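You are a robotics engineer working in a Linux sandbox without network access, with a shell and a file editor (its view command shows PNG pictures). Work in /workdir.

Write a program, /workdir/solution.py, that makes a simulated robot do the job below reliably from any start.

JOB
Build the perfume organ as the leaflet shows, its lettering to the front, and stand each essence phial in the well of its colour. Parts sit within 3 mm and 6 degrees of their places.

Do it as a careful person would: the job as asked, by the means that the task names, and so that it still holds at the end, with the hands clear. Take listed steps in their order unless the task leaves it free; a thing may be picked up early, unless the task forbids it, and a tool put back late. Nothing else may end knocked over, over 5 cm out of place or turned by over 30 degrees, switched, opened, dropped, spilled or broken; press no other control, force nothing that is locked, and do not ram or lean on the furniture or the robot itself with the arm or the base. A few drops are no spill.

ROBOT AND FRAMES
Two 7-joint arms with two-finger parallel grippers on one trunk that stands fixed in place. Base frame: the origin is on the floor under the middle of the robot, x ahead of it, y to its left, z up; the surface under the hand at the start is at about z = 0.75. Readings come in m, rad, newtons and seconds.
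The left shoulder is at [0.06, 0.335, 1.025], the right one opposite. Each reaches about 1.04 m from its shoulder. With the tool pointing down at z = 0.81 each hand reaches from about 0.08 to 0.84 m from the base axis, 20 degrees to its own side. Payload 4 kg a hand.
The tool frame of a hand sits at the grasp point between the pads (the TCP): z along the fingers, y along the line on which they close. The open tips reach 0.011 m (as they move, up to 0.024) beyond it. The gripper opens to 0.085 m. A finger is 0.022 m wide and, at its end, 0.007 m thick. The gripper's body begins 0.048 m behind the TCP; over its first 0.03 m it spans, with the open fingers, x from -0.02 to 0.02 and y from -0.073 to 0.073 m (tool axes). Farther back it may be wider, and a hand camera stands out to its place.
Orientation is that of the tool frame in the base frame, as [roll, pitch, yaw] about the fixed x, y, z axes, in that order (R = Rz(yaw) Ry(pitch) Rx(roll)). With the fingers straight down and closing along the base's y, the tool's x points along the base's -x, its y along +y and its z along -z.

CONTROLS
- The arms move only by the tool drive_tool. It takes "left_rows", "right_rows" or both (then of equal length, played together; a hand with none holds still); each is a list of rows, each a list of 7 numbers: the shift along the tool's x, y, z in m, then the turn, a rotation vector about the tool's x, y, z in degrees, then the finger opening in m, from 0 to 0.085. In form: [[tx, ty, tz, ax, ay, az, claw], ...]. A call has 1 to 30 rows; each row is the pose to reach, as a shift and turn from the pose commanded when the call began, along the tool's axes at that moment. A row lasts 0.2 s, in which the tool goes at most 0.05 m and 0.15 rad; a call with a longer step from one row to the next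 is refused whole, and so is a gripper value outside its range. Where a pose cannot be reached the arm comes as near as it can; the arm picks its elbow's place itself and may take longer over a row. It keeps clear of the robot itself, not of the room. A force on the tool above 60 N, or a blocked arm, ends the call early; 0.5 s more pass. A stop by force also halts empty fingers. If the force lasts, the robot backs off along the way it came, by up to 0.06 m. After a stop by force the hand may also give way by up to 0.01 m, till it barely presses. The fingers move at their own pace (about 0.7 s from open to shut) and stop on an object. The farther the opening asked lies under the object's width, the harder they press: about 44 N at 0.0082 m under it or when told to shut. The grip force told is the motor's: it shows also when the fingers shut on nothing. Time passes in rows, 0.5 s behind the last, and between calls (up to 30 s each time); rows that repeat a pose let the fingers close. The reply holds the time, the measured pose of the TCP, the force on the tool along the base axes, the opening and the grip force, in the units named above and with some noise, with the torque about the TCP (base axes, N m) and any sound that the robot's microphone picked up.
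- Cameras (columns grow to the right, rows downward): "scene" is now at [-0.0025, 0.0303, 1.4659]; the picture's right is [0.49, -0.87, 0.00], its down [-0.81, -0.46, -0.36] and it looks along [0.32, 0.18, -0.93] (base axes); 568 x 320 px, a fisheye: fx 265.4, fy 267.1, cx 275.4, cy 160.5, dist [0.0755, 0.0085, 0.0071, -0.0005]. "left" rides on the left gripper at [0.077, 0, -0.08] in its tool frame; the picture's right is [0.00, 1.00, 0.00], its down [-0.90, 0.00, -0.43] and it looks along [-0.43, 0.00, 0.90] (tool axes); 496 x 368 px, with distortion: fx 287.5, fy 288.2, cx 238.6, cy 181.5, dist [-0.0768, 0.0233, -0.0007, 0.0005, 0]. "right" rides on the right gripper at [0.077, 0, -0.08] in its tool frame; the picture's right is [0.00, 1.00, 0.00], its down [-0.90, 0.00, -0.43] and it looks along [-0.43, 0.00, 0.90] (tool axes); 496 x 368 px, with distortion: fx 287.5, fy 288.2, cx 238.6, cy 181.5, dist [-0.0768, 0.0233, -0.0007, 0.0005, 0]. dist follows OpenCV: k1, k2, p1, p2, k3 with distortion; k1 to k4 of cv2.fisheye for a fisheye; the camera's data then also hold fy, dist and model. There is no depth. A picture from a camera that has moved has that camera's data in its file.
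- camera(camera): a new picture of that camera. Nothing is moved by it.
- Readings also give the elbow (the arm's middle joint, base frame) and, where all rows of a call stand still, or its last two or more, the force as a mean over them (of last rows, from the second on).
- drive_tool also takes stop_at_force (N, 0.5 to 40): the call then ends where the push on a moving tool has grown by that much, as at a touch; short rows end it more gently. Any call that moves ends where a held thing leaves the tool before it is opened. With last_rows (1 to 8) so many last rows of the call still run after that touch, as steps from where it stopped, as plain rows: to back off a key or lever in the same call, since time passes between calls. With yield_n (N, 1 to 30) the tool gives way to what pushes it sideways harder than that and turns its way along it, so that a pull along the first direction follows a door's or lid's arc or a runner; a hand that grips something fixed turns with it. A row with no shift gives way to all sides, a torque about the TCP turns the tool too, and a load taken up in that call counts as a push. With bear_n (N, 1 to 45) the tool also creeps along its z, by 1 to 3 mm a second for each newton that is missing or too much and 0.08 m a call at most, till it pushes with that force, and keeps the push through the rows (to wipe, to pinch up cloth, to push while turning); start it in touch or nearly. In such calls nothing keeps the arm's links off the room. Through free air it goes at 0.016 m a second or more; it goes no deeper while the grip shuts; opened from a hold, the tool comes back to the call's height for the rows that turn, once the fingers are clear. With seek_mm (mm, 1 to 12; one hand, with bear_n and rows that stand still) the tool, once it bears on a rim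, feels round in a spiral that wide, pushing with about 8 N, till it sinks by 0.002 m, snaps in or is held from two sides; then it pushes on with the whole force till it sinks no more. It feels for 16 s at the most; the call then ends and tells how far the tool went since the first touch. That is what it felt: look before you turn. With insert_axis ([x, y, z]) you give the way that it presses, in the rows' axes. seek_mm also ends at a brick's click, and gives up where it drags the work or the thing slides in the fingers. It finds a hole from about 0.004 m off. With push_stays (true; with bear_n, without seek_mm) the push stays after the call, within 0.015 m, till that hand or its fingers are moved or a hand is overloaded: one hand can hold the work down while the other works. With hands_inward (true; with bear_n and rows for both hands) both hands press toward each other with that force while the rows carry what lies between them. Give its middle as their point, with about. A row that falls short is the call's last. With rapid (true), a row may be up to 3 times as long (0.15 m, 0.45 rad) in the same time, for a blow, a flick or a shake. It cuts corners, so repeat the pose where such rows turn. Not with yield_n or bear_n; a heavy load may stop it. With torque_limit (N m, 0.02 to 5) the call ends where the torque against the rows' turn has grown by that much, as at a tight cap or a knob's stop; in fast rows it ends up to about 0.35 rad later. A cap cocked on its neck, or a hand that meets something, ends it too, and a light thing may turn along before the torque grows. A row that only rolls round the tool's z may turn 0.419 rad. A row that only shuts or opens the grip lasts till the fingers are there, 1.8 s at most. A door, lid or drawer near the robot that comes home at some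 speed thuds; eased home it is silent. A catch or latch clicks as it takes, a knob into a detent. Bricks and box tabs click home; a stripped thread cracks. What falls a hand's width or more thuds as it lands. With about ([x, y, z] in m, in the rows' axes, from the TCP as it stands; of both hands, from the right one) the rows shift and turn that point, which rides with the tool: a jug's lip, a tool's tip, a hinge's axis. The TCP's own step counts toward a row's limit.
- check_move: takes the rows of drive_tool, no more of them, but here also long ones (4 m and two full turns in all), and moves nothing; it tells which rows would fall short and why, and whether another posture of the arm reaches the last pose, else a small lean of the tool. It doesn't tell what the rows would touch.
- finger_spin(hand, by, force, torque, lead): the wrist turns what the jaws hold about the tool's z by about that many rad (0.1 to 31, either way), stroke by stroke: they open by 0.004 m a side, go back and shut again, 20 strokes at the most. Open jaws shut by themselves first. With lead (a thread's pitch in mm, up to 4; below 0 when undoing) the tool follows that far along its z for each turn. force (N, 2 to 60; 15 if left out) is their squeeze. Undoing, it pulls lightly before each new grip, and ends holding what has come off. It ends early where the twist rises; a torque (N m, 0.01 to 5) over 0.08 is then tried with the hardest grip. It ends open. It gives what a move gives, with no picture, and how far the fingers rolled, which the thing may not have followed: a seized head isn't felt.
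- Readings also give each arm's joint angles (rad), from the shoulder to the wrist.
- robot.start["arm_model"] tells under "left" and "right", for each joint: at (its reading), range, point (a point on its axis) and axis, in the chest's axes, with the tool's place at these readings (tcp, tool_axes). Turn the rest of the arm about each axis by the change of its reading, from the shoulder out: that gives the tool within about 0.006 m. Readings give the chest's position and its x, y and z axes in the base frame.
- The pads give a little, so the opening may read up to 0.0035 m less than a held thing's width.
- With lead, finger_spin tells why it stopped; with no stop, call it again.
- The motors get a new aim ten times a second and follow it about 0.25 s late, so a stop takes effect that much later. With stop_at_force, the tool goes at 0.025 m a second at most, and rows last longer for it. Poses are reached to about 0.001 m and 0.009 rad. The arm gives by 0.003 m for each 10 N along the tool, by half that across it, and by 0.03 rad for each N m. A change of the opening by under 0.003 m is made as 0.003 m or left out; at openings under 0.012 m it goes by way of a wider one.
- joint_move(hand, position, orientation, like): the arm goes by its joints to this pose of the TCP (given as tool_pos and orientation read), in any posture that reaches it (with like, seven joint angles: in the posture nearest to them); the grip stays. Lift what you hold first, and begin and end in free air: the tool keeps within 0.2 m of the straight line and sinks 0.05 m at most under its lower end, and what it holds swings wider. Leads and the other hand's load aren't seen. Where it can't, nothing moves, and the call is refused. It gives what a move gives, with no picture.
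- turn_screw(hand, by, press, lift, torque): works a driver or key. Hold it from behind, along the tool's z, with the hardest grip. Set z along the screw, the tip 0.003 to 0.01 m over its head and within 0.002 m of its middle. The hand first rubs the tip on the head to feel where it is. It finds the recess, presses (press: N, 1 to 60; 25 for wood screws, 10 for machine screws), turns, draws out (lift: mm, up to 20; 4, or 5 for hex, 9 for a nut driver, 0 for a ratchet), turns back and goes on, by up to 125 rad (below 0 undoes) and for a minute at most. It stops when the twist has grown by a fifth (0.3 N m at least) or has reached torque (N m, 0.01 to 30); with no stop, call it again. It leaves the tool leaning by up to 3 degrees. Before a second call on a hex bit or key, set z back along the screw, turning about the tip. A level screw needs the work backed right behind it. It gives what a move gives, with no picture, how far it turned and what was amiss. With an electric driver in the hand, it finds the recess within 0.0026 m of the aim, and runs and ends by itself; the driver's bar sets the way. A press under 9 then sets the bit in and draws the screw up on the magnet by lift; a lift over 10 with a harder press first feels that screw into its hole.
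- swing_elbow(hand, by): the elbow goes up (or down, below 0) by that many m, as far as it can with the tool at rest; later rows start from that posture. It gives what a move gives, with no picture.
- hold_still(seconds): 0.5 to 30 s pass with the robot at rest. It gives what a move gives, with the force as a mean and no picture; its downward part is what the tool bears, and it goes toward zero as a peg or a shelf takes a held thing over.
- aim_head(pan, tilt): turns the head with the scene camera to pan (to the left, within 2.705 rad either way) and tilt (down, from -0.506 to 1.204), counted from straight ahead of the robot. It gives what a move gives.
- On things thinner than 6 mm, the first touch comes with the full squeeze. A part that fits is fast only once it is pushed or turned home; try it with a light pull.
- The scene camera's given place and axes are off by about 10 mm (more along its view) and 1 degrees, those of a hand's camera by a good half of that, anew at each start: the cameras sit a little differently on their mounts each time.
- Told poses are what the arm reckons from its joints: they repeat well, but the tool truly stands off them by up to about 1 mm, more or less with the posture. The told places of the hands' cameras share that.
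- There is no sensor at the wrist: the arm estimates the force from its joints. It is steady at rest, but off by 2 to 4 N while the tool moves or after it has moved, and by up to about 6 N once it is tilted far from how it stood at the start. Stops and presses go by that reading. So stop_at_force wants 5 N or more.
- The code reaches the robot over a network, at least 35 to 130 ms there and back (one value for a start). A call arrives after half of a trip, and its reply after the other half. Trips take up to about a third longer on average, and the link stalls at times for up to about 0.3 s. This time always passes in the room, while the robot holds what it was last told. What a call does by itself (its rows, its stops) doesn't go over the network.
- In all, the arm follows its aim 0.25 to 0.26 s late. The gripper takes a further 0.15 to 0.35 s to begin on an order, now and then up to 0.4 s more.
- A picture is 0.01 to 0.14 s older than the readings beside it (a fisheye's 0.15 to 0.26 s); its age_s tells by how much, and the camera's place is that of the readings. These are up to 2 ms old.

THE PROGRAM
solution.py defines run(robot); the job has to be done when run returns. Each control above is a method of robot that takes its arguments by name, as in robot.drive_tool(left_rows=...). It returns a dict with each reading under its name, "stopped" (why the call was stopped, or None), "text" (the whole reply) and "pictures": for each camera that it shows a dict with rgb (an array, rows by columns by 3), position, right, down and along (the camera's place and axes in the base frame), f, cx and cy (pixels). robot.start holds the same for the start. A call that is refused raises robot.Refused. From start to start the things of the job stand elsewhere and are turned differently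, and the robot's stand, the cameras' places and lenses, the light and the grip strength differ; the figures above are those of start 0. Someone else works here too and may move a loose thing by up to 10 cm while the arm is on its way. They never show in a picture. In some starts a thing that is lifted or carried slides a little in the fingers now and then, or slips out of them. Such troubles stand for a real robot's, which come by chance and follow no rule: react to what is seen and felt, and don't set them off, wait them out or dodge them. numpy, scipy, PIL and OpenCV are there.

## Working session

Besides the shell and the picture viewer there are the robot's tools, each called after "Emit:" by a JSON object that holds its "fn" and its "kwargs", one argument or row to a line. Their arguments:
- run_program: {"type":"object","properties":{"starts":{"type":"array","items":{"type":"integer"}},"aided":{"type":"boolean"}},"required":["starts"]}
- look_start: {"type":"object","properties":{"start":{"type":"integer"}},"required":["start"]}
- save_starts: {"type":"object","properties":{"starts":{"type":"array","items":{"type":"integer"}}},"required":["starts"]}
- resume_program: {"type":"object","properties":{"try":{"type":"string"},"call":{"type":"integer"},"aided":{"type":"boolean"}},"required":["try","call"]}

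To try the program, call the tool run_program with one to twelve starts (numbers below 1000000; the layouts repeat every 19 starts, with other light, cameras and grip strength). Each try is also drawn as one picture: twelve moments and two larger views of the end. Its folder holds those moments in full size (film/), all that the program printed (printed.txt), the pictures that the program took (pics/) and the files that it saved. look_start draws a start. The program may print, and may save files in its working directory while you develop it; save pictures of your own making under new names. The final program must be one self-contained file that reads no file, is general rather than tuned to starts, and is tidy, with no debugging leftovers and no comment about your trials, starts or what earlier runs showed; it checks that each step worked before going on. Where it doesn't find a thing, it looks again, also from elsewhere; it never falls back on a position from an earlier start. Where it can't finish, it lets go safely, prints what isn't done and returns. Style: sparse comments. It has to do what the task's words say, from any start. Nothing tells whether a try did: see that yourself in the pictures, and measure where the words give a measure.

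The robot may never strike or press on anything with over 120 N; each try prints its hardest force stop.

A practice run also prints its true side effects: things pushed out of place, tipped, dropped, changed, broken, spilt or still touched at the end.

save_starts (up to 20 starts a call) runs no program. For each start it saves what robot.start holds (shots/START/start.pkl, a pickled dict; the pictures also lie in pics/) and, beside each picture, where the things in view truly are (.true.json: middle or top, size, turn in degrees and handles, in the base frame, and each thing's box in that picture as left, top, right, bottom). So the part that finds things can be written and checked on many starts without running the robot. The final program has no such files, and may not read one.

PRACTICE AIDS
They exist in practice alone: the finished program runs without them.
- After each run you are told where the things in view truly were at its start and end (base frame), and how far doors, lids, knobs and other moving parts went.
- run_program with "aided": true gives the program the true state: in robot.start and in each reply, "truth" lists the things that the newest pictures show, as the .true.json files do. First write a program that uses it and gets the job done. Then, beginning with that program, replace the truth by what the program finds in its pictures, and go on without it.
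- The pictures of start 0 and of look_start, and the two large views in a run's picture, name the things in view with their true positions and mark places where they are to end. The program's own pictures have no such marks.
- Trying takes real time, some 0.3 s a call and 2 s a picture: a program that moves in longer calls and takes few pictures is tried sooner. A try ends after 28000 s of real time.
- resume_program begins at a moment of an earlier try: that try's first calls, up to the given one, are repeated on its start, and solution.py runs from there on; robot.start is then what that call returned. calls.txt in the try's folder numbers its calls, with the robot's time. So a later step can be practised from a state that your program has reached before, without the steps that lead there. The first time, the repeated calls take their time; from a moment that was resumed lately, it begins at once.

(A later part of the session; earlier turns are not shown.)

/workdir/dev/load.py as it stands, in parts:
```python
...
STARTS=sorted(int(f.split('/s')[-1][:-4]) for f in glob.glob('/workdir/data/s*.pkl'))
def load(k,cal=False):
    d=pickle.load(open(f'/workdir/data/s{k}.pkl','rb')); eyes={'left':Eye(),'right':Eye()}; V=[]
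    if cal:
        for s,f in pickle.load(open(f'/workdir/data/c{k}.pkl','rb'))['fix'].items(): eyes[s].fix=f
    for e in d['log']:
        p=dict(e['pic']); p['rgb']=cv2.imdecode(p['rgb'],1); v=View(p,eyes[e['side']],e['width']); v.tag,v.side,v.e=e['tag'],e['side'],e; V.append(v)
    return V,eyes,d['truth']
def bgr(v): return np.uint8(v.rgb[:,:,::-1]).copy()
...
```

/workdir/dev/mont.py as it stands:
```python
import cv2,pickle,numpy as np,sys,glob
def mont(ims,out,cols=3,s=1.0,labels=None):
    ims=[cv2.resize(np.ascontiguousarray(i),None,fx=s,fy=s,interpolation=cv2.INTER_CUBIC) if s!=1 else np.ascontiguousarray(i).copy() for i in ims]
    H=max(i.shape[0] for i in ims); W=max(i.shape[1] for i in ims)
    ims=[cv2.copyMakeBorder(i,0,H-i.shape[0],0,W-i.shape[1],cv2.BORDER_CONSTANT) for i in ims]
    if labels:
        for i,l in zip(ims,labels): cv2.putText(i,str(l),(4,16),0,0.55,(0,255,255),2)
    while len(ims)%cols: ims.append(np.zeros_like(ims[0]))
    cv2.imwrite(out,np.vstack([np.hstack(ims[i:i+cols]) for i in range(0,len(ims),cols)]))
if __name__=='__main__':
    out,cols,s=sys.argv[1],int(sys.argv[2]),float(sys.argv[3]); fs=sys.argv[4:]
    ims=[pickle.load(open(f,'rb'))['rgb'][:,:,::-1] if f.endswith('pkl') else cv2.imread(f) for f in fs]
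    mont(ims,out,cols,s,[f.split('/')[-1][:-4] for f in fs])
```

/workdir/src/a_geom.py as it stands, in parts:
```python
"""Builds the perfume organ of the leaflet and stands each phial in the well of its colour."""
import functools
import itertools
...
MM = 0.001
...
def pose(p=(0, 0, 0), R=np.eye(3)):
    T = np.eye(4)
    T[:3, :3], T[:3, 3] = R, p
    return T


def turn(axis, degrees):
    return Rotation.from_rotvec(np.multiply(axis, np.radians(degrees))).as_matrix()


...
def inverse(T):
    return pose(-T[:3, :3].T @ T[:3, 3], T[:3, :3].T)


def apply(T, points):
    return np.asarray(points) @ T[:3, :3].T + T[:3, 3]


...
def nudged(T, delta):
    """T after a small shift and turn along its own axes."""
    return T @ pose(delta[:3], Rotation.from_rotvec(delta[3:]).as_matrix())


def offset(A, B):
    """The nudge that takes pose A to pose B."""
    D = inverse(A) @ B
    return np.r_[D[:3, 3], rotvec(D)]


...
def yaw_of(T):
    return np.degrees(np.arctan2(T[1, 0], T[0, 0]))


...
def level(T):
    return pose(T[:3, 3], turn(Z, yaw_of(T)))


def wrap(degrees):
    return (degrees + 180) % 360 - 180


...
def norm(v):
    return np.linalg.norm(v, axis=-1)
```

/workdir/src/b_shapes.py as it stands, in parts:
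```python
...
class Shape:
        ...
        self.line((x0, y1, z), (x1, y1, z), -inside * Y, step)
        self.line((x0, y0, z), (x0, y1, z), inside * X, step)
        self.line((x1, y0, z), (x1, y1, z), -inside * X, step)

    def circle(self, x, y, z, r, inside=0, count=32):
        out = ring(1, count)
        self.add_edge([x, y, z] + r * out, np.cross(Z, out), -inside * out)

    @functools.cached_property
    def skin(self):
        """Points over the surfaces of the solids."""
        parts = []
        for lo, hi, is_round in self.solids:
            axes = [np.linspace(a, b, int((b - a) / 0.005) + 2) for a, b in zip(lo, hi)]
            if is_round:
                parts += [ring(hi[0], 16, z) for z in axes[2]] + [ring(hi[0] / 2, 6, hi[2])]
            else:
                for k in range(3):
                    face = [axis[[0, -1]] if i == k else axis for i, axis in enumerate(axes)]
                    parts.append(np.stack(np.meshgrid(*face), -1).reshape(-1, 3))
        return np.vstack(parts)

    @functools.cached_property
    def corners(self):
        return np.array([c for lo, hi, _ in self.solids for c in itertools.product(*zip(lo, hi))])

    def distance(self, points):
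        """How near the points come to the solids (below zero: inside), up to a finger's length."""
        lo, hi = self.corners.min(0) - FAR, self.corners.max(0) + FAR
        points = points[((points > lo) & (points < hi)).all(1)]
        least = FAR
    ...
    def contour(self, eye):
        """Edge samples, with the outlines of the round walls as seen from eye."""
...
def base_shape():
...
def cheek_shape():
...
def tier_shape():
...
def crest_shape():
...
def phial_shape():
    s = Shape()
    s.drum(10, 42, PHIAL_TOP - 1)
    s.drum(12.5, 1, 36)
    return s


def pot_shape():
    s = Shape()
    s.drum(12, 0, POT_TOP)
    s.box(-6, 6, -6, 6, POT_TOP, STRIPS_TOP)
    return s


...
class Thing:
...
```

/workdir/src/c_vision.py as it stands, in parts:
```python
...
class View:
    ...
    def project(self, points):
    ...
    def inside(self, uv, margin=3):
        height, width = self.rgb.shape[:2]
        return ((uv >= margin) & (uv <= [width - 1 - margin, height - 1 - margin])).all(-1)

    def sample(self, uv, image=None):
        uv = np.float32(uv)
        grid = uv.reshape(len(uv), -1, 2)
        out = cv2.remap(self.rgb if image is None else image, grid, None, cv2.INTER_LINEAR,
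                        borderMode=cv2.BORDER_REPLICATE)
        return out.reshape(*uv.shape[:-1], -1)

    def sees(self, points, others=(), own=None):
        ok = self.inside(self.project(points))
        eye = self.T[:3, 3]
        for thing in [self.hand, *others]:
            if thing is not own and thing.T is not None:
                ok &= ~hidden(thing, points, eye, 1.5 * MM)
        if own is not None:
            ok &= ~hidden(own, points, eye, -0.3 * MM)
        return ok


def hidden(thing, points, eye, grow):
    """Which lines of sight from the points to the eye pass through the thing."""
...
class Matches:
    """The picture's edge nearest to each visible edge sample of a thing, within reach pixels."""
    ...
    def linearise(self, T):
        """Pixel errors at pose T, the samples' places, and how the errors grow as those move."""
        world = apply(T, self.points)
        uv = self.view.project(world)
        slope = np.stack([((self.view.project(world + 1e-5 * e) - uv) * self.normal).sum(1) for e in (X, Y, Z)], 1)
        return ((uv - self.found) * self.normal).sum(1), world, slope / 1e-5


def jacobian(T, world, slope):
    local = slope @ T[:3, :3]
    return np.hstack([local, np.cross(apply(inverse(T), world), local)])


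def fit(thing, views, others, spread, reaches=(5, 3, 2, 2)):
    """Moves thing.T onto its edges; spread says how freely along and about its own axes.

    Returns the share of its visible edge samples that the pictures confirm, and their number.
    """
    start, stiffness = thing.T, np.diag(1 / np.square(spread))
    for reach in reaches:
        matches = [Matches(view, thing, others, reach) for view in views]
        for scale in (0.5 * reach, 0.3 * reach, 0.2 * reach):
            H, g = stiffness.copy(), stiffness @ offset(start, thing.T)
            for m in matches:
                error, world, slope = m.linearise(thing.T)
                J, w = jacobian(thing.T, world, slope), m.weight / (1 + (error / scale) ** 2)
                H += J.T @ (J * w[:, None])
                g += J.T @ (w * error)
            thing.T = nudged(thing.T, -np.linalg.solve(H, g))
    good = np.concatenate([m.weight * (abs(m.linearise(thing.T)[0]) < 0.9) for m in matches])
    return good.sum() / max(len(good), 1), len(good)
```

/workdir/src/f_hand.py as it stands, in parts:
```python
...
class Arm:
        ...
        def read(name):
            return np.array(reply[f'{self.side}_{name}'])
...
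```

View /workdir/v/m.png

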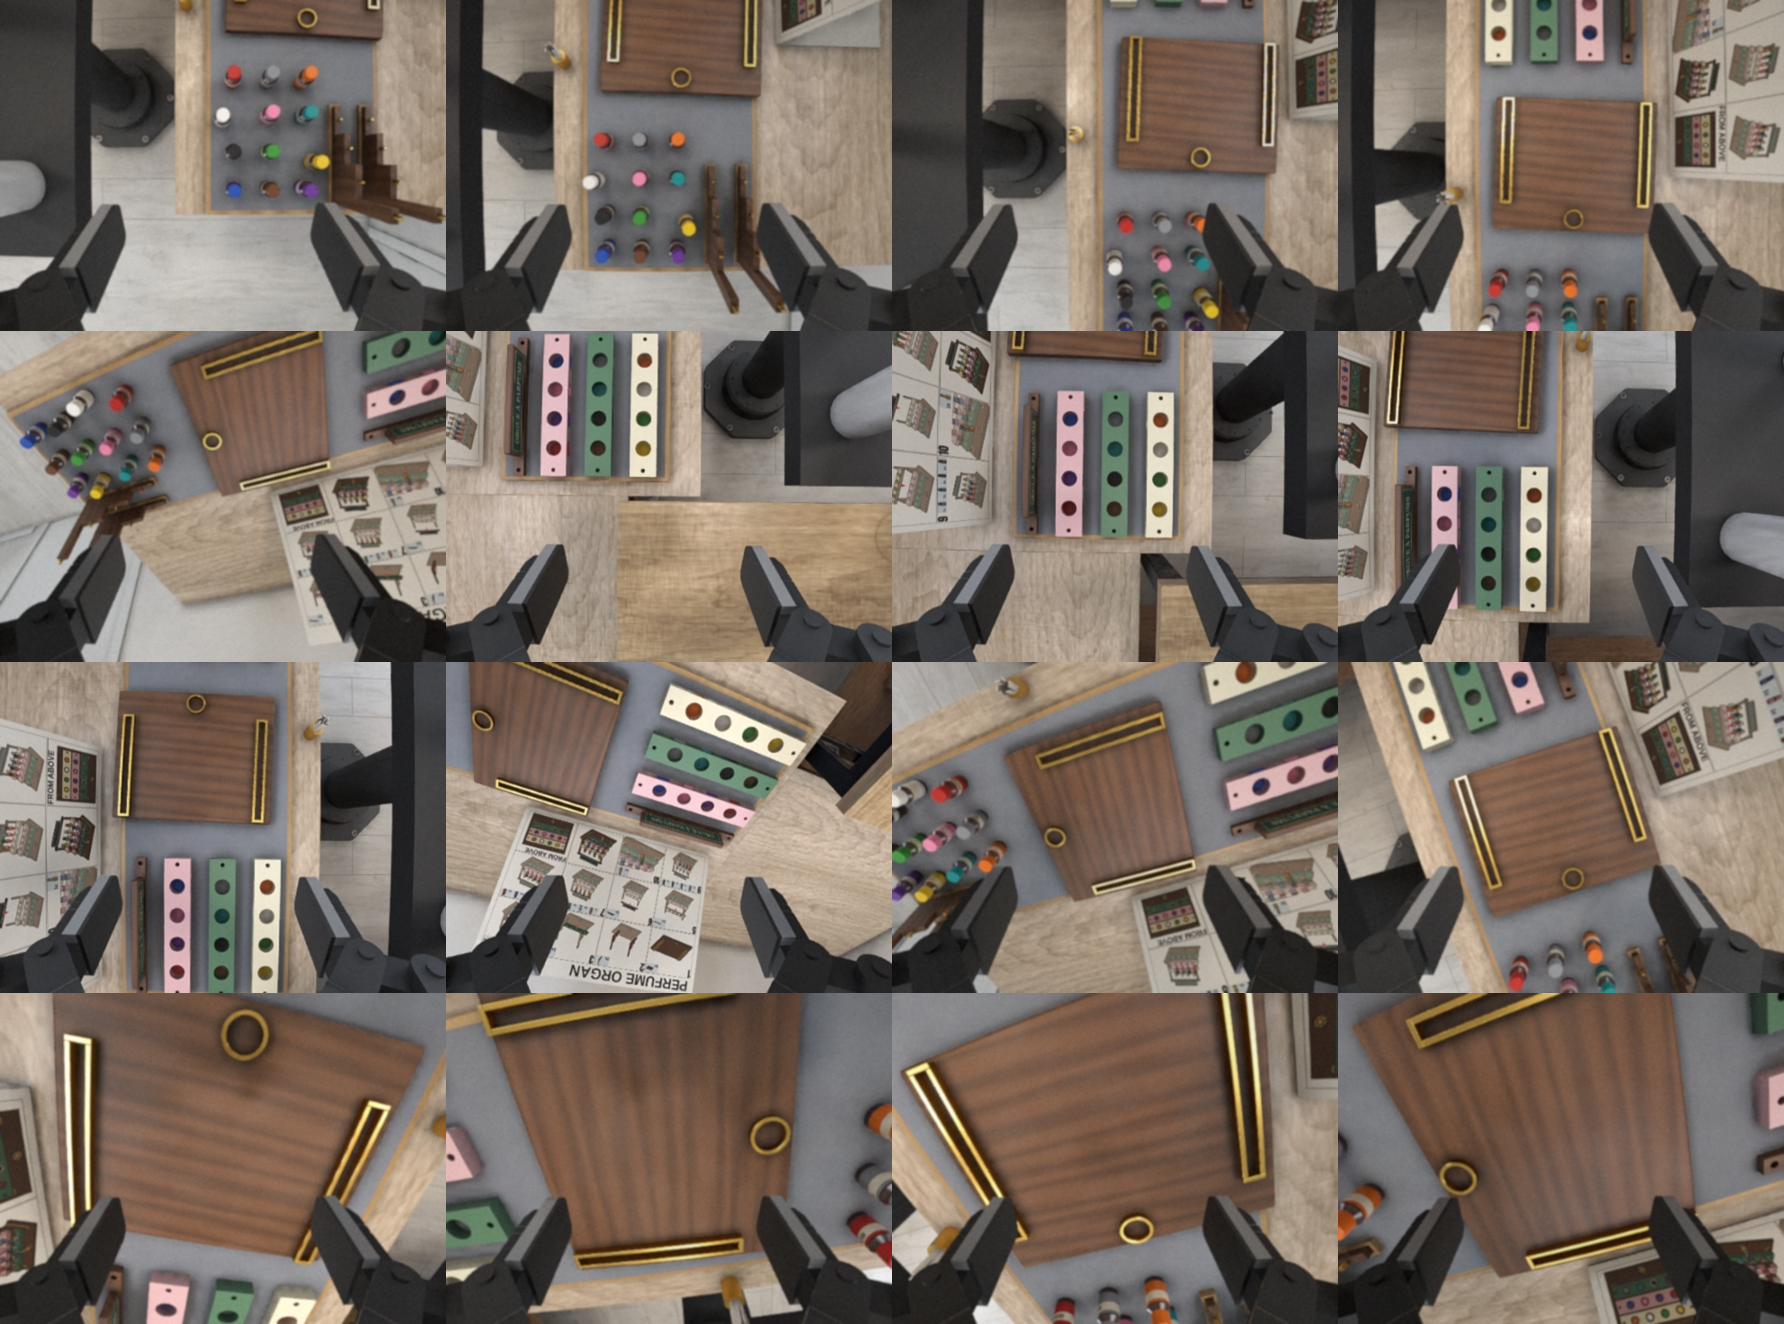

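```bash
cd /workdir && python3 - <<'E'
p='src/c_vision.py'; s=open(p).read()
s=s.replace('''    def sees(self, points, others=(), own=None):''','''    @functools.cached_property
    def free(self):
        """1 where the picture is not taken up by the hand."""
        height, width = self.rgb.shape[:2]
        rays = (np.mgrid[2:width:4, 2:height:4].T.reshape(-1, 2) - self.centre) / self.focal
        rays *= 1 - self.dist[0] * (rays ** 2).sum(1, keepdims=True)
        covered = hidden(self.hand, apply(self.T, 0.3 * np.c_[rays, np.ones(len(rays))]), self.T[:3, 3], 3 * MM)
        return cv2.resize(np.float32(~covered).reshape(height // 4, -1), (width, height))

    def colour(self, points, others=(), own=None):
        """The median colour at those of the points that it sees, or None."""
        points = points[self.sees(points, others, own)]
        return np.median(self.sample(self.project(points)), 0) * self.eye.gain if len(points) > 2 else None

    def sees(self, points, others=(), own=None):''')
a=s.index('def fit(')
s=s[:a]+'''def fit(thing, views, others, spread, reaches=(5, 3, 2, 2)):
    """Moves thing.T onto its edges; spread says how freely along and about its own axes."""
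    start, stiffness = thing.T, np.diag(1 / np.square(spread))
    for reach in reaches:
        matches = [m for m in (Matches(view, thing, others, reach) for view in views) if len(m.points)]
        for scale in (0.5 * reach, 0.3 * reach, 0.2 * reach):
            H, g = stiffness.copy(), stiffness @ offset(start, thing.T)
            for m in matches:
                error, world, slope = m.linearise(thing.T)
                J, w = jacobian(thing.T, world, slope), m.weight / (1 + (error / scale) ** 2)
                H += J.T @ (J * w[:, None])
                g += J.T @ (w * error)
            thing.T = nudged(thing.T, -np.linalg.solve(H, g))
    good = np.concatenate([[]] + [m.weight * (abs(m.linearise(thing.T)[0]) < 0.9) for m in matches])
    return Fit(thing.T, good.sum() / max(len(good), 1), len(good), H)
'''
s=s.replace('''def jacobian(''','''# support: the share of the visible edge samples that the pictures confirm
Fit = collections.namedtuple('Fit', 'T support count information')


def jacobian(''')
open(p,'w').write(s)
p='src/a_geom.py'; s=open(p).read()
s=s.replace("import functools","import collections\nimport functools")
open(p,'w').write(s)
E
cat > src/d_search.py <<'E'


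# ---------------------------------------------------------------- searching the table

CELL = 0.0025
TABLE = (0.12, 0.92, -0.54, 0.70)       # the region searched: x from, x to, y from, y to


def edge_map(views, z, xs, ys):
    """Edge strength and direction (as a doubled angle) on the level plane z, over all views."""
    grid = np.stack(np.broadcast_arrays(xs[:, None], ys, z), -1)
    coarse = cv2.resize(grid, (len(ys) // 2, len(xs) // 2), interpolation=cv2.INTER_AREA)
    total, seen = np.zeros((len(xs), len(ys), 2), np.float32), np.zeros((len(xs), len(ys)), np.float32)
    for view in views:
        uv = np.float32(view.project(coarse))
        if not view.inside(uv).any():
            continue
        fine = cv2.resize(uv, (2 * len(ys), 2 * len(xs)))
        flat = cv2.GaussianBlur(view.sample(fine), (0, 0), 0.7)
        gx, gy = (cv2.Sobel(flat, -1, a, 1 - a, scale=1 / 8) for a in (0, 1))
        add = np.ones((1, 3), np.float32)
        xx, yy, xy, light = (cv2.transform(a, add) for a in (gx * gx, gy * gy, gx * gy, flat))
        edges = cv2.merge([a / (xx + yy + 20 + 0.25 * light) for a in (xx - yy, 2 * xy)])
        uv = cv2.resize(uv, (len(ys), len(xs)))
        free = view.inside(uv, 4) * view.sample(uv, view.free)[..., 0]
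        total += cv2.resize(edges, (len(ys), len(xs)), interpolation=cv2.INTER_AREA) * free[..., None]
        seen += free
    return cv2.split(total / (seen[..., None] + 0.1))


def scan(shape, rest, yaws, views, region=TABLE, count=8):
    """The likeliest poses of a shape that rests like pose rest, shifted and turned on the table."""
    above = rest[:3, 3] + [1e-3, 0, 10]
    rows = shape.contour(apply(inverse(rest), above))
    points, tangents = apply(rest, rows[:, :3]), rows[:, 3:6] @ rest[:3, :3].T
    keep = np.flatnonzero((abs(tangents[:, 2]) < 0.3) & ~hidden(Thing('', '', shape, rest), points, above, -0.3 * MM))
    keep = keep[np.linspace(0, len(keep) - 1, min(len(keep), 90)).astype(int)]
    points, tangents = points[keep], tangents[keep]
    pad = int(norm(points[:, :2]).max() / CELL) + 2
    nx, ny = (2 * int((b - a) / CELL / 2) for a, b in (region[:2], region[2:]))
    xs, ys = (start + CELL * np.arange(-pad, n + pad) for start, n in ((region[0], nx), (region[2], ny)))
    levels = np.round(points[:, 2] / 0.003).astype(int)
    maps = {k: edge_map(views, points[levels == k, 2].mean(), xs, ys) for k in set(levels)}
    best, best_yaw = np.full((nx, ny), -np.inf, np.float32), np.zeros((nx, ny))
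    for yaw in yaws:
        cells = np.round(points @ turn(Z, yaw).T / CELL).astype(int) + pad
        doubled = 2 * (np.arctan2(tangents[:, 1], tangents[:, 0]) + np.radians(yaw + 90))
        score = np.zeros((nx, ny), np.float32)
        for (i, j, _), k, angle in zip(cells, levels, doubled):
            for part, weight in zip(maps[k], (np.cos(angle), np.sin(angle))):
                cv2.scaleAdd(part[i:i + nx, j:j + ny], weight / len(points), score, score)
        best_yaw[score > best] = yaw
        best = np.maximum(best, score)
    peaks = np.argwhere((best == cv2.dilate(best, np.ones((5, 5)))) & (best > 0.08))
    peaks = sorted(peaks, key=lambda at: -best[tuple(at)])[:count]
    return [pose([xs[i + pad], ys[j + pad], 0], turn(Z, best_yaw[i, j])) @ rest for i, j in peaks]


def calibrate(eye, base, views):
    """Solves for the camera's true mount from views of the base; returns the base's fitted pose."""
    wobble = np.diag(np.square([0.2 * MM] * 3 + [0.0007] * 3))
    for _ in range(3):
        H = np.diag(1 / np.square([0.008] * 3 + [0.02] * 3 + [0.1, 0.1, 0.1, 0.002, 0.002, 1]))
        g = H @ np.r_[offset(np.eye(4), eye.fix), offset(level(base.T), base.T)]
        for view, seen in views.items():
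            probe = Thing('', '', base.shape, view.T @ seen)
            found = fit(probe, [view], [], [0.01] * 3 + [0.05] * 3, (3, 2))
            views[view] = inverse(view.T) @ found.T
            if found.support < 0.5:
                continue
            # How the base seems to move as the mount does, in the base's axes.
            back = inverse(views[view])
            A = np.array([offset(np.eye(4), back @ nudged(np.eye(4), 1e-5 * e) @ views[view]) for e in np.eye(6)]).T / 1e-5
            W = np.linalg.inv(np.linalg.inv(found.information) + A @ wobble @ A.T)
            J = np.hstack([A, -np.eye(6)])
            H += J.T @ W @ J
            g += J.T @ W @ offset(base.T, found.T)
        step = -np.linalg.solve(H, g)
        eye.fix, base.T = nudged(eye.fix, step[:6]), nudged(base.T, step[6:])
    return np.sqrt(np.diag(np.linalg.inv(H)))
E
cat > dev/t_cal.py <<'E'
exec(open('dev/load.py').read())
LOOSE=[.01]*3+[.05]*3
for k in [int(a) for a in sys.argv[1:]] or STARTS:
    V,eyes,tr=load(k); tb=[t for t in tr.values() if t['name']=='organ base'][0]; out={}
    for side in ('right','left'):
        base=Thing('base','base',base_shape()); seen={}; t0=time.time(); sup=[]
        for v in [v for v in V if v.side==side and v.tag=='high']:
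            reg=TABLE if base.T is None else (base.T[0,3]-.05,base.T[0,3]+.05,base.T[1,3]-.05,base.T[1,3]+.05)
            fits=[]
            for T in scan(base.shape,pose([0,0,.759]),range(0,360,2),[v],reg,4):
                fits.append(fit(Thing('','',base.shape,T),[v],[],LOOSE))
            f=max(fits,key=lambda f:(f.support-.4)*f.count); sup.append(f.support); seen[v]=inverse(v.T)@f.T
            if base.T is None: base.T=level(f.T)
        sd=calibrate(eyes[side],base,seen); f1=eyes[side].fix; b1=base.T
        for v in [v for v in V if v.side==side and v.tag=='close']: seen[v]=inverse(v.T)@base.T
        sd2=calibrate(eyes[side],base,seen)
        res=np.array([offset(base.T,v.T@s) for v,s in seen.items()])*1000
        print(k,side[0],'%.0fs'%(time.time()-t0),'sup %.2f'%min(sup),'fix',offset(np.eye(4),eyes[side].fix)*1000,'d12',offset(f1,eyes[side].fix)[:3]*1000,'base',base.T[:3,3]*1000-[*(np.array(tb['centre'][:2])*1000),759],'%.1f'%wrap(yaw_of(base.T)-tb['yaw']),'res',res.std(0)[:3])
        out[side]=base.T
    pickle.dump(dict(fix={s:e.fix for s,e in eyes.items()},base=out),open(f'data/c{k}.pkl','wb'))
print(sd*1000,sd2*1000)
E
python3 dev/t_cal.py
```

```text
19 r 1s sup 1.00 fix [1.88 1.38 2.55 0.87 4.81 4.95] d12 [ 0.32 -0.66  2.14] base [0.   0.82 4.8 ] -0.1 res [0.33 0.26 0.32]
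19 l 1s sup 0.99 fix [  3.84   2.47   1.38 -13.09   3.89  -0.89] d12 [ 1.29 -1.54  3.35] base [-0.11  0.62 -5.69] 0.4 res [0.26 0.48 0.4 ]
22 r 1s sup 0.96 fix [-0.7   5.78 -0.15 -0.22 -2.23  4.94] d12 [ 0.    0.03 -1.25] base [-0.46 -0.47  0.29] -0.2 res [0.3  0.34 0.32]
22 l 1s sup 0.99 fix [ 3.26 -0.01 -8.68  4.11  0.67 -7.56] d12 [-0.36  0.67 -2.72] base [-0.6  -1.12 -1.29] -0.4 res [0.34 0.34 0.31]
30 r 1s sup 0.99 fix [-3.29 -3.17 -4.56 -0.11 -4.27 -9.74] d12 [-1.05  0.81 -1.16] base [ 0.44  1.23 -6.97] 0.1 res [0.17 0.15 0.22]
30 l 1s sup 0.97 fix [-4.77  1.77  1.15  6.48  5.74 -2.68] d12 [-0.74 -0.49  1.26] base [ 0.48  1.24 -2.18] 0.2 res [0.2  0.25 0.31]
39 r 1s sup 0.99 fix [  5.61   0.1   -1.48  -6.38 -12.    -2.61] d12 [ 1.14  1.13 -1.01] base [-0.2   0.49 -1.84] 0.2 res [0.23 0.14 0.34]
39 l 1s sup 1.00 fix [ 0.82 -0.05 -0.09  0.84 -2.17  5.61] d12 [ 1.08 -0.31  1.45] base [-0.36  0.69 -2.82] 0.7 res [0.13 0.28 0.39]
40 r 1s sup 0.99 fix [ 0.73 -0.38  5.37 -3.48  8.49 -5.76] d12 [-1.56 -1.58  4.31] base [0.47 0.47 4.69] 0.0 res [0.33 0.33 0.32]
40 l 1s sup 1.00 fix [ 1.    2.87  1.56  7.44  0.72 -3.28] d12 [ 0.56 -0.58  1.49] base [ 0.16  0.53 -9.69] 0.5 res [0.16 0.4  0.39]
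42 r 1s sup 0.99 fix [ 1.8  -3.72 -4.08 -1.82 -0.46 -1.22] d12 [0.03 0.25 0.23] base [-0.07 -0.8   1.76] -0.0 res [0.17 0.34 0.27]
42 l 1s sup 0.94 fix [ 3.15  1.76  1.69 -8.64 12.54 -3.98] d12 [-0.92 -1.36  3.44] base [-1.34 -1.02  5.85] 0.3 res [0.18 0.28 0.33]
44 r 1s sup 0.97 fix [ 5.08 -2.59  1.08 -9.    5.64 -1.64] d12 [ 0.79 -1.69  3.35] base [ 1.25  1.25 -8.15] 0.0 res [0.25 0.38 0.52]
44 l 1s sup 1.00 fix [-1.79  3.36  3.75 -2.71 12.11 -8.66] d12 [-2.05 -1.32  2.36] base [ 1.39  0.38 -0.1 ] 0.3 res [0.41 0.31 0.26]
46 r 1s sup 1.00 fix [ 0.5  -0.33 -2.44 -0.83 10.94 -6.29] d12 [-0.59  0.55 -0.31] base [-1.61  0.24 -0.13] 0.4 res [0.16 0.16 0.37]
46 l 1s sup 1.00 fix [ -1.95   4.99   3.88 -10.15  -1.8   -2.34] d12 [-0.22 -1.01  2.26] base [-1.57  0.84  4.12] 0.1 res [0.28 0.22 0.25]
47 r 1s sup 0.98 fix [-3.39 -3.29 -3.08 -7.87  5.88 -3.31] d12 [-1.53  0.42  0.34] base [-0.56 -0.65 -1.14] 0.3 res [0.16 0.23 0.33]
47 l 1s sup 0.99 fix [ -0.69  -4.07   0.41 -15.18  -1.55  -9.64] d12 [-0.73 -1.66  3.34] base [ 0.42 -0.34 -5.17] 0.5 res [0.22 0.22 0.3 ]
48 r 1s sup 0.99 fix [ 4.51  3.15  0.35  6.1  -0.55 -6.37] d12 [ 0.86  1.44 -0.79] base [-1.23  0.84  0.87] 0.2 res [0.39 0.51 0.32]
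48 l 1s sup 0.98 fix [ 0.61 -5.49  0.03  5.15  2.78  4.89] d12 [ 0.78 -1.87  3.84] base [-1.67 -0.5  -5.1 ] 0.3 res [0.4  0.48 0.5 ]
50 r 1s sup 0.98 fix [ 1.62 -2.73  2.32 -1.27  3.46 -7.12] d12 [-0.67  0.58 -1.9 ] base [-1.07 -0.39  0.36] -0.0 res [0.26 0.35 0.33]
50 l 1s sup 0.98 fix [ 3.04  2.04  2.05 10.62  0.74 -2.41] d12 [ 0.34 -0.34  1.16] base [-0.97 -1.08 -4.93] -0.1 res [0.1  0.29 0.29]
51 r 1s sup 0.95 fix [ -2.55   4.61  -0.    -2.3    3.49 -11.36] d12 [-2.28  1.22 -0.97] base [-1.86  1.41  8.31] 0.5 res [0.19 0.19 0.36]
51 l 1s sup 0.98 fix [-0.26 -5.14 -3.04 -4.51  0.54 -3.68] d12 [-0.33 -0.43  1.38] base [-1.65  0.71 -8.99] 0.3 res [0.23 0.25 0.26]
52 r 1s sup 0.99 fix [ 2.42 -2.86 -0.19  0.91  3.14 -5.19] d12 [-0.46  0.52 -0.22] base [-0.99 -0.47 -0.76] 0.1 res [0.13 0.19 0.39]
52 l 1s sup 0.62 fix [  2.64 -30.4   41.57 -18.56   1.66 -92.11] d12 [ 2.38 -1.2  13.78] base [ -0.37  -0.62 -53.91] 4.9 res [2.14 3.63 6.4 ]
54 r 1s sup 0.98 fix [ 4.1   1.7   3.94  3.96 -2.63 -0.26] d12 [ 0.48 -0.95  3.14] base [-0.63  0.15 -1.03] 0.3 res [0.2  0.25 0.28]
54 l 1s sup 0.97 fix [-3.46 -4.56 -0.48 -1.27  5.79 -8.8 ] d12 [-1.88 -0.61  1.29] base [ 1.    1.18 -7.58] 0.3 res [0.21 0.16 0.27]
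56 r 1s sup 0.98 fix [ 0.6  -1.16  3.47 -3.19  3.49  2.6 ] d12 [-0.09 -1.61  3.98] base [-0.7   1.47 -2.61] -0.4 res [0.33 0.25 0.47]
56 l 1s sup 0.99 fix [ -5.24   3.51  -0.35 -22.58   4.72   7.48] d12 [ 0.81 -0.16  1.29] base [-1.82  1.53  2.23] 0.2 res [0.36 0.36 0.38]
[ 3.05  3.6   6.98  1.89  8.51 16.58  0.18  0.2   7.83  1.45  1.31 18.53] [0.38 3.45 6.83 0.78 1.43 3.76 0.11 0.12 7.66 0.92 0.88 3.96]
```

```bash
cd /workdir && sed -i 's/found = fit(probe, \[view\], \[\], \[0.01\] \* 3 + \[0.05\] \* 3, (3, 2))/found = fit(probe, [view], [], [0.01] * 3 + [0.05] * 3, (3, 2))/; s/if found.support < 0.5:/if found.support < 0.75 or found.count < 80:/' src/d_search.py && cat > dev/t_cal.py <<'E'
exec(open('dev/load.py').read())
LOOSE=[.01]*3+[.05]*3
def best(shape,v,yaws,reg):
    fits=[fit(Thing('','',shape,T),[v],[],LOOSE) for T in scan(shape,pose([0,0,.759]),yaws,[v],reg,4)]
    return max(fits,key=lambda f:(f.support-.5)*f.count,default=None)
for k in [int(a) for a in sys.argv[1:]] or STARTS:
    V,eyes,tr=load(k); tb=[t for t in tr.values() if t['name']=='organ base'][0]; out={}; sh=base_shape()
    fs=[best(sh,v,range(0,360,2),TABLE) for v in V if v.tag=='survey' and v.side=='right'][2:]
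    f0=max([f for f in fs if f],key=lambda f:(f.support-.5)*f.count)
    for side in ('right','left'):
        base=Thing('base','base',sh,level(f0.T)); seen={}; t0=time.time(); sup=[]
        x,y=f0.T[:2,3]
        for v in [v for v in V if v.side==side and v.tag!='close']:
            f=best(sh,v,yaw_of(f0.T)+np.arange(-4,5,2),(x-.04,x+.04,y-.04,y+.04))
            if f and f.support>.8 and f.count>120: seen[v]=inverse(v.T)@f.T
        sd=calibrate(eyes[side],base,seen); f1=eyes[side].fix; b1=base.T
        for v in [v for v in V if v.side==side and v.tag=='close']: seen[v]=inverse(v.T)@base.T
        sd2=calibrate(eyes[side],base,seen)
        res=np.array([offset(base.T,v.T@s) for v,s in seen.items()])*1000
        print(k,side[0],len(seen),'fix',offset(np.eye(4),eyes[side].fix)*1000,'d12',offset(f1,eyes[side].fix)[:3]*1000,'base',base.T[:3,3]*1000-[*(np.array(tb['centre'][:2])*1000),759],'%.2f'%wrap(yaw_of(base.T)-tb['yaw']),'res',res.std(0)[:3])
        out[side]=base.T
    pickle.dump(dict(fix={s:e.fix for s,e in eyes.items()},base=out),open(f'data/c{k}.pkl','wb'))
print(sd*1000,sd2*1000)
E
python3 dev/t_cal.py
```

```text
19 r 11 fix [ 1.63 -0.67  6.91  1.01  5.64  3.25] d12 [ 0.47  0.06 -0.51] base [ 0.02  0.83 -0.04] -0.01 res [0.32 0.29 0.49]
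19 l 11 fix [  4.29   4.13  -2.15 -13.33   2.21   5.73] d12 [-0.57  0.55 -0.9 ] base [-0.04  0.62 -1.71] -0.05 res [0.45 0.51 0.44]
22 r 12 fix [-0.54  5.52  0.23 -0.63 -2.89  5.35] d12 [ 0.21  0.38 -1.01] base [-0.44 -0.47 -0.07] -0.28 res [0.3  0.25 0.37]
22 l 11 fix [ 3.06 -0.18 -8.53  3.79  1.3  -5.33] d12 [ 0.45  0.45 -1.12] base [-0.57 -1.09 -1.41] -0.50 res [0.44 0.37 0.95]
30 r 13 fix [ -3.12  -0.41 -10.08   0.5   -4.81  -9.48] d12 [-0.31 -0.19  0.17] base [ 0.46  1.21 -0.89] 0.06 res [0.18 0.3  0.29]
30 l 10 fix [-4.67  1.64  1.48  6.69  5.31  0.31] d12 [ 0.26 -0.23 -0.6 ] base [ 0.49  1.22 -2.59] 0.02 res [0.22 0.29 0.36]
39 r 13 fix [  5.39   0.68  -2.52  -6.   -10.99  -3.7 ] d12 [ 0.32 -0.02  0.2 ] base [-0.25  0.47 -0.69] 0.25 res [0.41 0.3  0.32]
39 l 11 fix [ 1.27  0.48 -1.22  0.77 -3.82 12.02] d12 [-0.44 -0.06 -0.02] base [-0.37  0.66 -1.56] 0.31 res [0.24 0.37 0.99]
40 r 12 fix [ 0.5  -2.58  9.96 -3.48  9.22 -8.22] d12 [ 0.29  0.35 -0.88] base [ 0.52  0.47 -0.37] 0.20 res [0.29 0.94 0.73]
40 l 11 fix [ 1.2   6.78 -6.57  7.55 -0.12  1.39] d12 [-0.08 -0.31  0.32] base [ 0.17  0.53 -0.7 ] 0.22 res [0.5  0.85 0.83]
42 r 12 fix [ 1.62 -5.04 -1.19 -1.49 -0.03 -4.81] d12 [ 0.19 -0.03 -0.42] base [-0.   -0.79 -1.48] 0.18 res [0.28 0.38 0.51]
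42 l 11 fix [ 3.49 -1.24  7.92 -8.86 11.23 -0.46] d12 [-0.61  0.54 -0.79] base [-1.32 -1.02 -1.01] 0.10 res [0.37 0.31 1.65]
44 r 12 fix [ 5.4   0.76 -6.03 -9.37  4.45 -0.49] d12 [-0.73  0.42 -0.19] base [ 1.25  1.23 -0.17] -0.03 res [0.49 0.48 0.69]
44 l 11 fix [-1.58  3.65  3.21 -2.34 11.19 -7.47] d12 [-0.11 -0.17 -0.18] base [1.38 0.39 0.47] 0.21 res [0.61 0.33 0.32]
46 r 12 fix [ 0.65 -0.17 -2.87 -1.04 10.49 -1.14] d12 [-0.04  0.31 -0.05] base [-1.7   0.23  0.37] 0.08 res [0.22 0.35 0.48]
46 l 12 fix [ -1.67   2.61   8.89 -10.05  -2.87   0.3 ] d12 [-0.42  0.08 -0.16] base [-1.52  0.89 -1.38] -0.06 res [0.43 0.43 0.36]
47 r 13 fix [-3.37 -2.68 -4.44 -8.14  5.84 -1.49] d12 [-0.17  0.43 -0.41] base [-0.61 -0.64  0.42] 0.24 res [0.24 0.34 0.74]
47 l 10 fix [ -0.39  -2.38  -3.2  -15.32  -2.64  -6.11] d12 [-0.6   0.14 -0.51] base [ 0.44 -0.34 -1.15] 0.32 res [0.54 0.3  0.33]
48 r 12 fix [ 4.59  2.7   0.67  4.38 -0.96 -7.02] d12 [ 0.04  1.32 -0.97] base [-1.23  0.9   0.62] 0.29 res [0.41 0.79 0.59]
48 l 13 fix [ 1.22 -3.82 -3.32  5.34  0.51 10.71] d12 [-0.93 -0.11 -0.43] base [-1.66 -0.45 -1.33] -0.02 res [0.6  0.46 0.74]
50 r 11 fix [ 1.71 -2.81  2.6  -1.08  3.09 -6.16] d12 [-0.65  0.49 -1.77] base [-1.06 -0.39  0.04] -0.05 res [0.26 0.48 0.7 ]
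50 l 12 fix [ 3.4   3.93 -1.98 10.4  -0.47  1.53] d12 [-0.75  0.25 -0.29] base [-0.92 -1.09 -0.42] -0.40 res [0.2  0.7  0.79]
51 r 13 fix [-2.29  1.35  6.72 -2.6   2.38 -7.22] d12 [-0.33  0.74 -0.24] base [-1.89  1.45  0.93] 0.28 res [0.39 0.46 0.9 ]
51 l 10 fix [ 0.03 -1.96 -9.87 -4.79 -0.43  1.18] d12 [-0.8   0.28 -0.16] base [-1.62  0.68 -1.37] 0.03 res [0.49 0.3  0.32]
52 r 12 fix [ 2.63 -2.38 -1.04  1.25  2.52 -2.74] d12 [-0.81 -0.05  0.19] base [-1.05 -0.49  0.17] 0.00 res [0.44 0.71 0.44]
52 l 10 fix [  3.9    0.06 -13.49  -3.03  -0.38   4.5 ] d12 [-0.18 -0.27 -0.66] base [-1.17 -0.4  -0.92] -0.05 res [1.05 1.15 2.19]
54 r 12 fix [ 4.4   2.34  2.48  3.56 -3.79  6.02] d12 [-0.37  0.63 -0.36] base [-0.66  0.14  0.66] -0.04 res [0.57 0.37 0.97]
54 l 11 fix [-3.2  -2.48 -4.86 -1.32  4.92 -6.93] d12 [-0.65 -0.   -0.26] base [ 1.01  1.17 -2.69] 0.19 res [0.64 0.74 0.4 ]
56 r 12 fix [ 0.43  0.4   0.25 -3.14  4.09  1.68] d12 [ 0.39  0.71 -1.3 ] base [-0.68  1.45  0.98] -0.32 res [0.32 0.42 0.53]
56 l 11 fix [ -4.63   2.67   1.1  -23.04   2.44  13.35] d12 [-0.89  1.14 -1.3 ] base [-1.79  1.54  0.67] -0.22 res [0.39 0.58 0.79]
[0.77 0.74 0.93 1.35 1.94 1.62 0.18 0.19 1.   1.32 1.19 1.87] [0.3  0.5  0.81 0.73 1.01 1.52 0.11 0.11 0.9  0.88 0.83 1.69]
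```

```bash
cd /workdir && cat > dev/t_scan.py <<'E'
exec(open('dev/load.py').read())
SP=[.01,.01,.006,.1,.1,.05]
for k in [int(a) for a in sys.argv[2:]] or STARTS:
    V,eyes,tr=load(k,True); c=pickle.load(open(f'data/c{k}.pkl','rb'))
    views=[v for v in V if v.tag!='close']; base=Thing('base','base',base_shape(),c['base']['right'])
    for kind,sh,yaws,n,sp in (('tier',tier_shape(),range(0,180,2),8,SP),('cheek',cheek_shape(),range(0,360,2),8,[.01,.01,.003,.005,.02,.05]),('crest',crest_shape(),range(0,180,2),8,SP),('phial',phial_shape(),[0],24,[.01,.01,.005,.001,.001,1e-4]),('pot',pot_shape(),[0],24,[.01,.01,.006,.001,.001,1e-4])):
        if kind not in sys.argv[1]: continue
        t0=time.time(); C=scan(sh,pose([0,0,.757]),yaws,views,TABLE,n); t1=time.time()
        F=[fit(Thing('','',sh,T),views,[],sp) for T in C]
        o=[]
        for f in F:
            cen=apply(f.T,[0,0,0])
            m=[t for t in tr.values() if kind in t['name'] and norm(np.array(t['centre'][:2])-cen[:2])<.006]
            o.append('%s%.2f/%d'%('*' if m else '',f.support,f.count)+('(%.2f,%.2f,%.0f)'%(*cen[:2],cen[2]*1000-759) if kind in('crest',) or kind=='pot' and f.support>.6 else ''))
        print(k,kind,'%.1f+%.1fs'%(t1-t0,time.time()-t1),*o)
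E
python3 dev/t_scan.py tier,cheek,crest,phial,pot 19 22 40 48
```

```text
19 tier 1.4+1.0s *0.98/2254 *0.97/2279 *0.91/1855 0.74/1884 0.66/2591 0.75/1897 0.69/2581 0.59/2272
19 cheek 3.1+1.0s *0.76/1133 *0.75/1251 0.28/2554 0.26/2281 0.54/1920 0.30/2569 0.40/1665 0.26/2312
19 crest 1.5+1.1s 0.79/2458(0.54,0.29,-0) 0.53/2655(0.54,0.26,-2) 0.34/2865(0.40,0.21,2) 0.36/2855(0.42,0.21,1) 0.47/2798(0.54,0.24,-2) 0.56/2322(0.54,0.32,-1) 0.54/2265(0.53,0.32,-1) 0.36/2799(0.40,-0.02,-3)
19 phial 0.8+2.2s *0.87/742 0.91/986 *0.92/902 *0.87/476 0.84/715 *0.87/874 *0.84/935 *0.85/868 *0.88/574 *0.81/632 *0.82/455 *0.85/795 0.43/1039 0.43/904 0.29/524 0.34/369 0.23/474 0.37/107 0.35/123 0.49/904 0.31/497 0.35/1035 0.39/1014 0.23/553
19 pot 0.4+1.8s 0.64/471(0.30,0.10,4) 0.67/281(0.36,-0.27,1) 0.72/328(0.30,-0.21,1) 0.69/310(0.42,-0.27,2) 0.78/433(0.30,-0.09,1) 0.70/269(0.31,-0.26,0) 0.77/502(0.42,-0.09,-0) 0.27/204 0.47/293 0.71/417(0.42,-0.15,1) 0.42/412 0.72/405(0.36,-0.21,1) 0.71/450(0.36,-0.09,-0) 0.45/291 0.73/385(0.42,-0.21,0) 0.43/394 0.40/346 0.48/79 0.48/40 0.71/409(0.36,-0.15,1) 0.34/58 0.26/466 0.42/423 0.45/439
22 tier 1.2+1.0s *0.95/2103 *0.93/2408 *0.95/2481 0.72/1732 0.71/1948 0.62/2496 0.61/2865 0.74/2005
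22 cheek 3.1+1.0s *0.72/960 0.35/2802 0.35/3002 0.39/2946 0.30/2713 0.34/444 0.40/974 0.42/1224
22 crest 1.5+1.1s 0.78/1860(0.66,0.33,-0) 0.40/3036(0.46,0.05,2) 0.38/3030(0.46,0.06,2) 0.51/3046(0.70,0.09,-3) 0.43/3012(0.69,0.04,1) 0.46/3008(0.69,0.02,1) 0.37/3002(0.70,0.06,0) 0.39/3055(0.46,0.04,2)
22 phial 0.7+2.2s 0.87/1010 0.83/729 *0.78/659 *0.88/872 *0.80/298 *0.81/928 *0.77/988 *0.72/553 *0.80/893 *0.72/384 *0.77/445 *0.77/655 0.37/1142 0.39/1186 0.42/1251 0.27/99 0.28/412 0.27/106 0.29/107 0.25/117 0.15/189 0.29/410 0.22/398 0.20/589
22 pot 0.4+1.9s 0.62/543(0.57,-0.05,-3) 0.45/562 0.45/236 0.40/484 0.42/316 0.46/480 0.44/389 0.44/467 0.76/304(0.45,-0.27,2) 0.41/358 0.44/403 0.49/298 0.44/525 0.34/233 0.74/418(0.45,-0.15,2) 0.70/466(0.56,-0.21,1) 0.69/174(0.45,-0.33,-0) 0.62/344(0.50,-0.27,2) 0.68/239(0.50,-0.33,3) 0.74/505(0.56,-0.15,2) 0.63/279(0.56,-0.33,1) 0.34/71 0.69/453(0.50,-0.21,-0) 0.37/49
40 tier 1.3+0.9s *1.00/2269 *0.98/1703 *0.99/2287 0.67/2639 0.75/1911 0.78/1886 0.69/2591 0.74/1285
40 cheek 3.2+0.7s 0.42/245 *0.77/1115 0.34/356 0.47/237 0.36/283 0.54/187 0.43/168 0.38/1250
40 crest 1.5+1.0s 0.81/1563(0.54,0.37,-0) 0.32/2806(0.42,-0.06,-3) 0.31/2847(0.41,-0.06,-3) 0.33/2853(0.40,-0.06,-3) 0.31/2909(0.40,0.17,0) 0.29/2907(0.41,0.17,1) 0.57/1335(0.55,0.41,-5) 0.52/1778(0.54,0.34,-1)
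40 phial 0.8+2.2s 0.85/727 0.91/958 *0.85/696 *0.86/905 *0.92/858 *0.85/257 *0.80/998 *0.81/261 *0.83/827 *0.84/510 *0.79/629 *0.86/717 0.23/643 0.44/1015 0.28/126 0.32/321 0.43/1013 0.25/365 0.34/296 0.36/125 0.50/875 0.26/166 0.37/1095 0.22/113
40 pot 0.4+1.9s 0.63/506(0.30,0.05,3) 0.73/224(0.37,-0.33,0) 0.50/197 0.66/343(0.31,-0.26,1) 0.75/185(0.31,-0.32,-1) 0.67/380(0.37,-0.26,1) 0.40/267 0.50/437 0.65/296(0.43,-0.32,-0) 0.77/401(0.31,-0.14,1) 0.40/356 0.70/408(0.43,-0.20,1) 0.45/419 0.70/478(0.42,-0.14,-0) 0.25/229 0.36/431 0.71/362(0.43,-0.26,0) 0.47/314 0.67/473(0.37,-0.14,-0) 0.50/446 0.42/40 0.47/420 0.47/66 0.41/117
48 tier 1.3+1.1s *0.80/2229 *0.81/2436 *0.91/2957 0.62/1878 0.54/2651 0.63/1990 0.66/2819 0.56/2814
48 cheek 3.5+1.0s *0.62/1174 0.26/2786 0.43/169 0.43/167 0.27/2836 0.29/2774 0.30/2749 *0.61/1172
48 crest 1.6+1.1s 0.41/2687(0.36,0.21,-4) 0.73/1471(0.62,0.44,-2) 0.42/2698(0.36,0.19,-4) 0.39/2706(0.36,0.18,-3) 0.43/2705(0.36,0.17,-4) 0.39/2636(0.36,0.24,-3) 0.35/3049(0.50,0.04,-2) 0.40/2707(0.37,0.21,0)
48 phial 0.8+2.4s 0.75/1112 *0.73/960 0.68/911 *0.78/490 *0.63/918 *0.70/1155 *0.65/730 *0.60/725 *0.66/476 *0.67/843 *0.66/550 *0.66/767 0.39/1052 0.41/959 0.41/908 0.20/657 0.22/792 0.43/834 0.27/493 0.26/188 0.35/954 0.26/96 0.28/117 0.18/184
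48 pot 0.4+1.9s 0.65/486(0.40,0.15,6) 0.42/451 0.35/349 0.43/408 0.62/476(0.38,-0.05,3) 0.57/381 0.54/290 0.42/502 0.40/382 0.38/457 0.63/266(0.40,-0.22,2) 0.67/549(0.52,-0.04,2) 0.28/304 0.43/295 0.64/430(0.52,-0.10,3) 0.58/377 0.61/549(0.46,-0.04,1) 0.59/315 0.30/510 0.28/510 0.25/448 0.30/143 0.59/360 0.60/459
```

```bash
cd /workdir && cat > /tmp/t.py <<'E'
exec(open('dev/load.py').read())
ims=[]
for k in STARTS:
    V,eyes,tr=load(k,True); c=pickle.load(open(f'data/c{k}.pkl','rb'))
    P=np.array([[x,y,14] for x in range(-90,91,10) for y in range(-60,101,10)])*MM
    for s in ('right','left'):
        cs=np.array([c_ for c_ in (v.colour(apply(c['base'][s],P)) for v in V if v.side==s) if c_ is not None])
        print(k,s[0],np.median(cs,0).round(),cs[:,0].round()) if k<45 else 0
    ims.append(bgr(V[1])[20:300,60:450])
mont(ims,'v/m.png',5,1,STARTS)
E
python3 /tmp/t.py
```

```text
19 r [122.  95.  78.] [110. 126. 140. 115. 138. 117. 124. 121. 121. 122. 119. 123.]
19 l [138. 100.  78.] [141. 136. 139. 137. 143. 134. 154. 142. 138. 144. 128. 138.]
22 r [120.  91.  74.] [104. 110. 119. 122. 125. 120. 126. 119. 132. 131. 120. 120. 115.]
22 l [111.  84.  70.] [109. 111. 110. 120. 119. 106. 111. 111. 108. 118. 110. 120.]
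30 r [116.  91.  78.] [118. 113. 127. 120. 116. 106. 114. 115. 122. 118. 125. 115. 107.]
30 l [105.  80.  66.] [112. 111.  97. 105. 110. 105.  98.  97.  95.  98. 109.]
39 r [127.  95.  79.] [115. 132. 125. 127. 132. 137. 140. 125. 118. 129. 120. 124. 132.]
39 l [131.  95.  79.] [138. 131. 113. 132. 128. 131. 125. 132. 112. 125. 137.]
40 r [101.  73.  57.] [101. 101. 110. 102.  98. 101.  99. 110. 114. 102.  98.  85. 100.]
40 l [108.  79.  61.] [114. 112. 118. 108. 111.  96. 104. 103. 108. 103. 102. 113.]
42 r [120.  96.  83.] [123. 127. 135. 126. 119. 117. 112. 124. 128. 120. 114. 111. 115.]
42 l [114.  81.  62.] [111. 118. 114. 123. 120. 113. 123. 114. 108. 109. 109. 116.]
44 r [129.  93.  72.] [120. 144. 140. 129. 125. 136. 114. 122. 129. 124. 132. 125. 139.]
44 l [108.  79.  62.] [115. 118. 103. 126. 104. 113. 104. 102.  98. 108. 114.]
```

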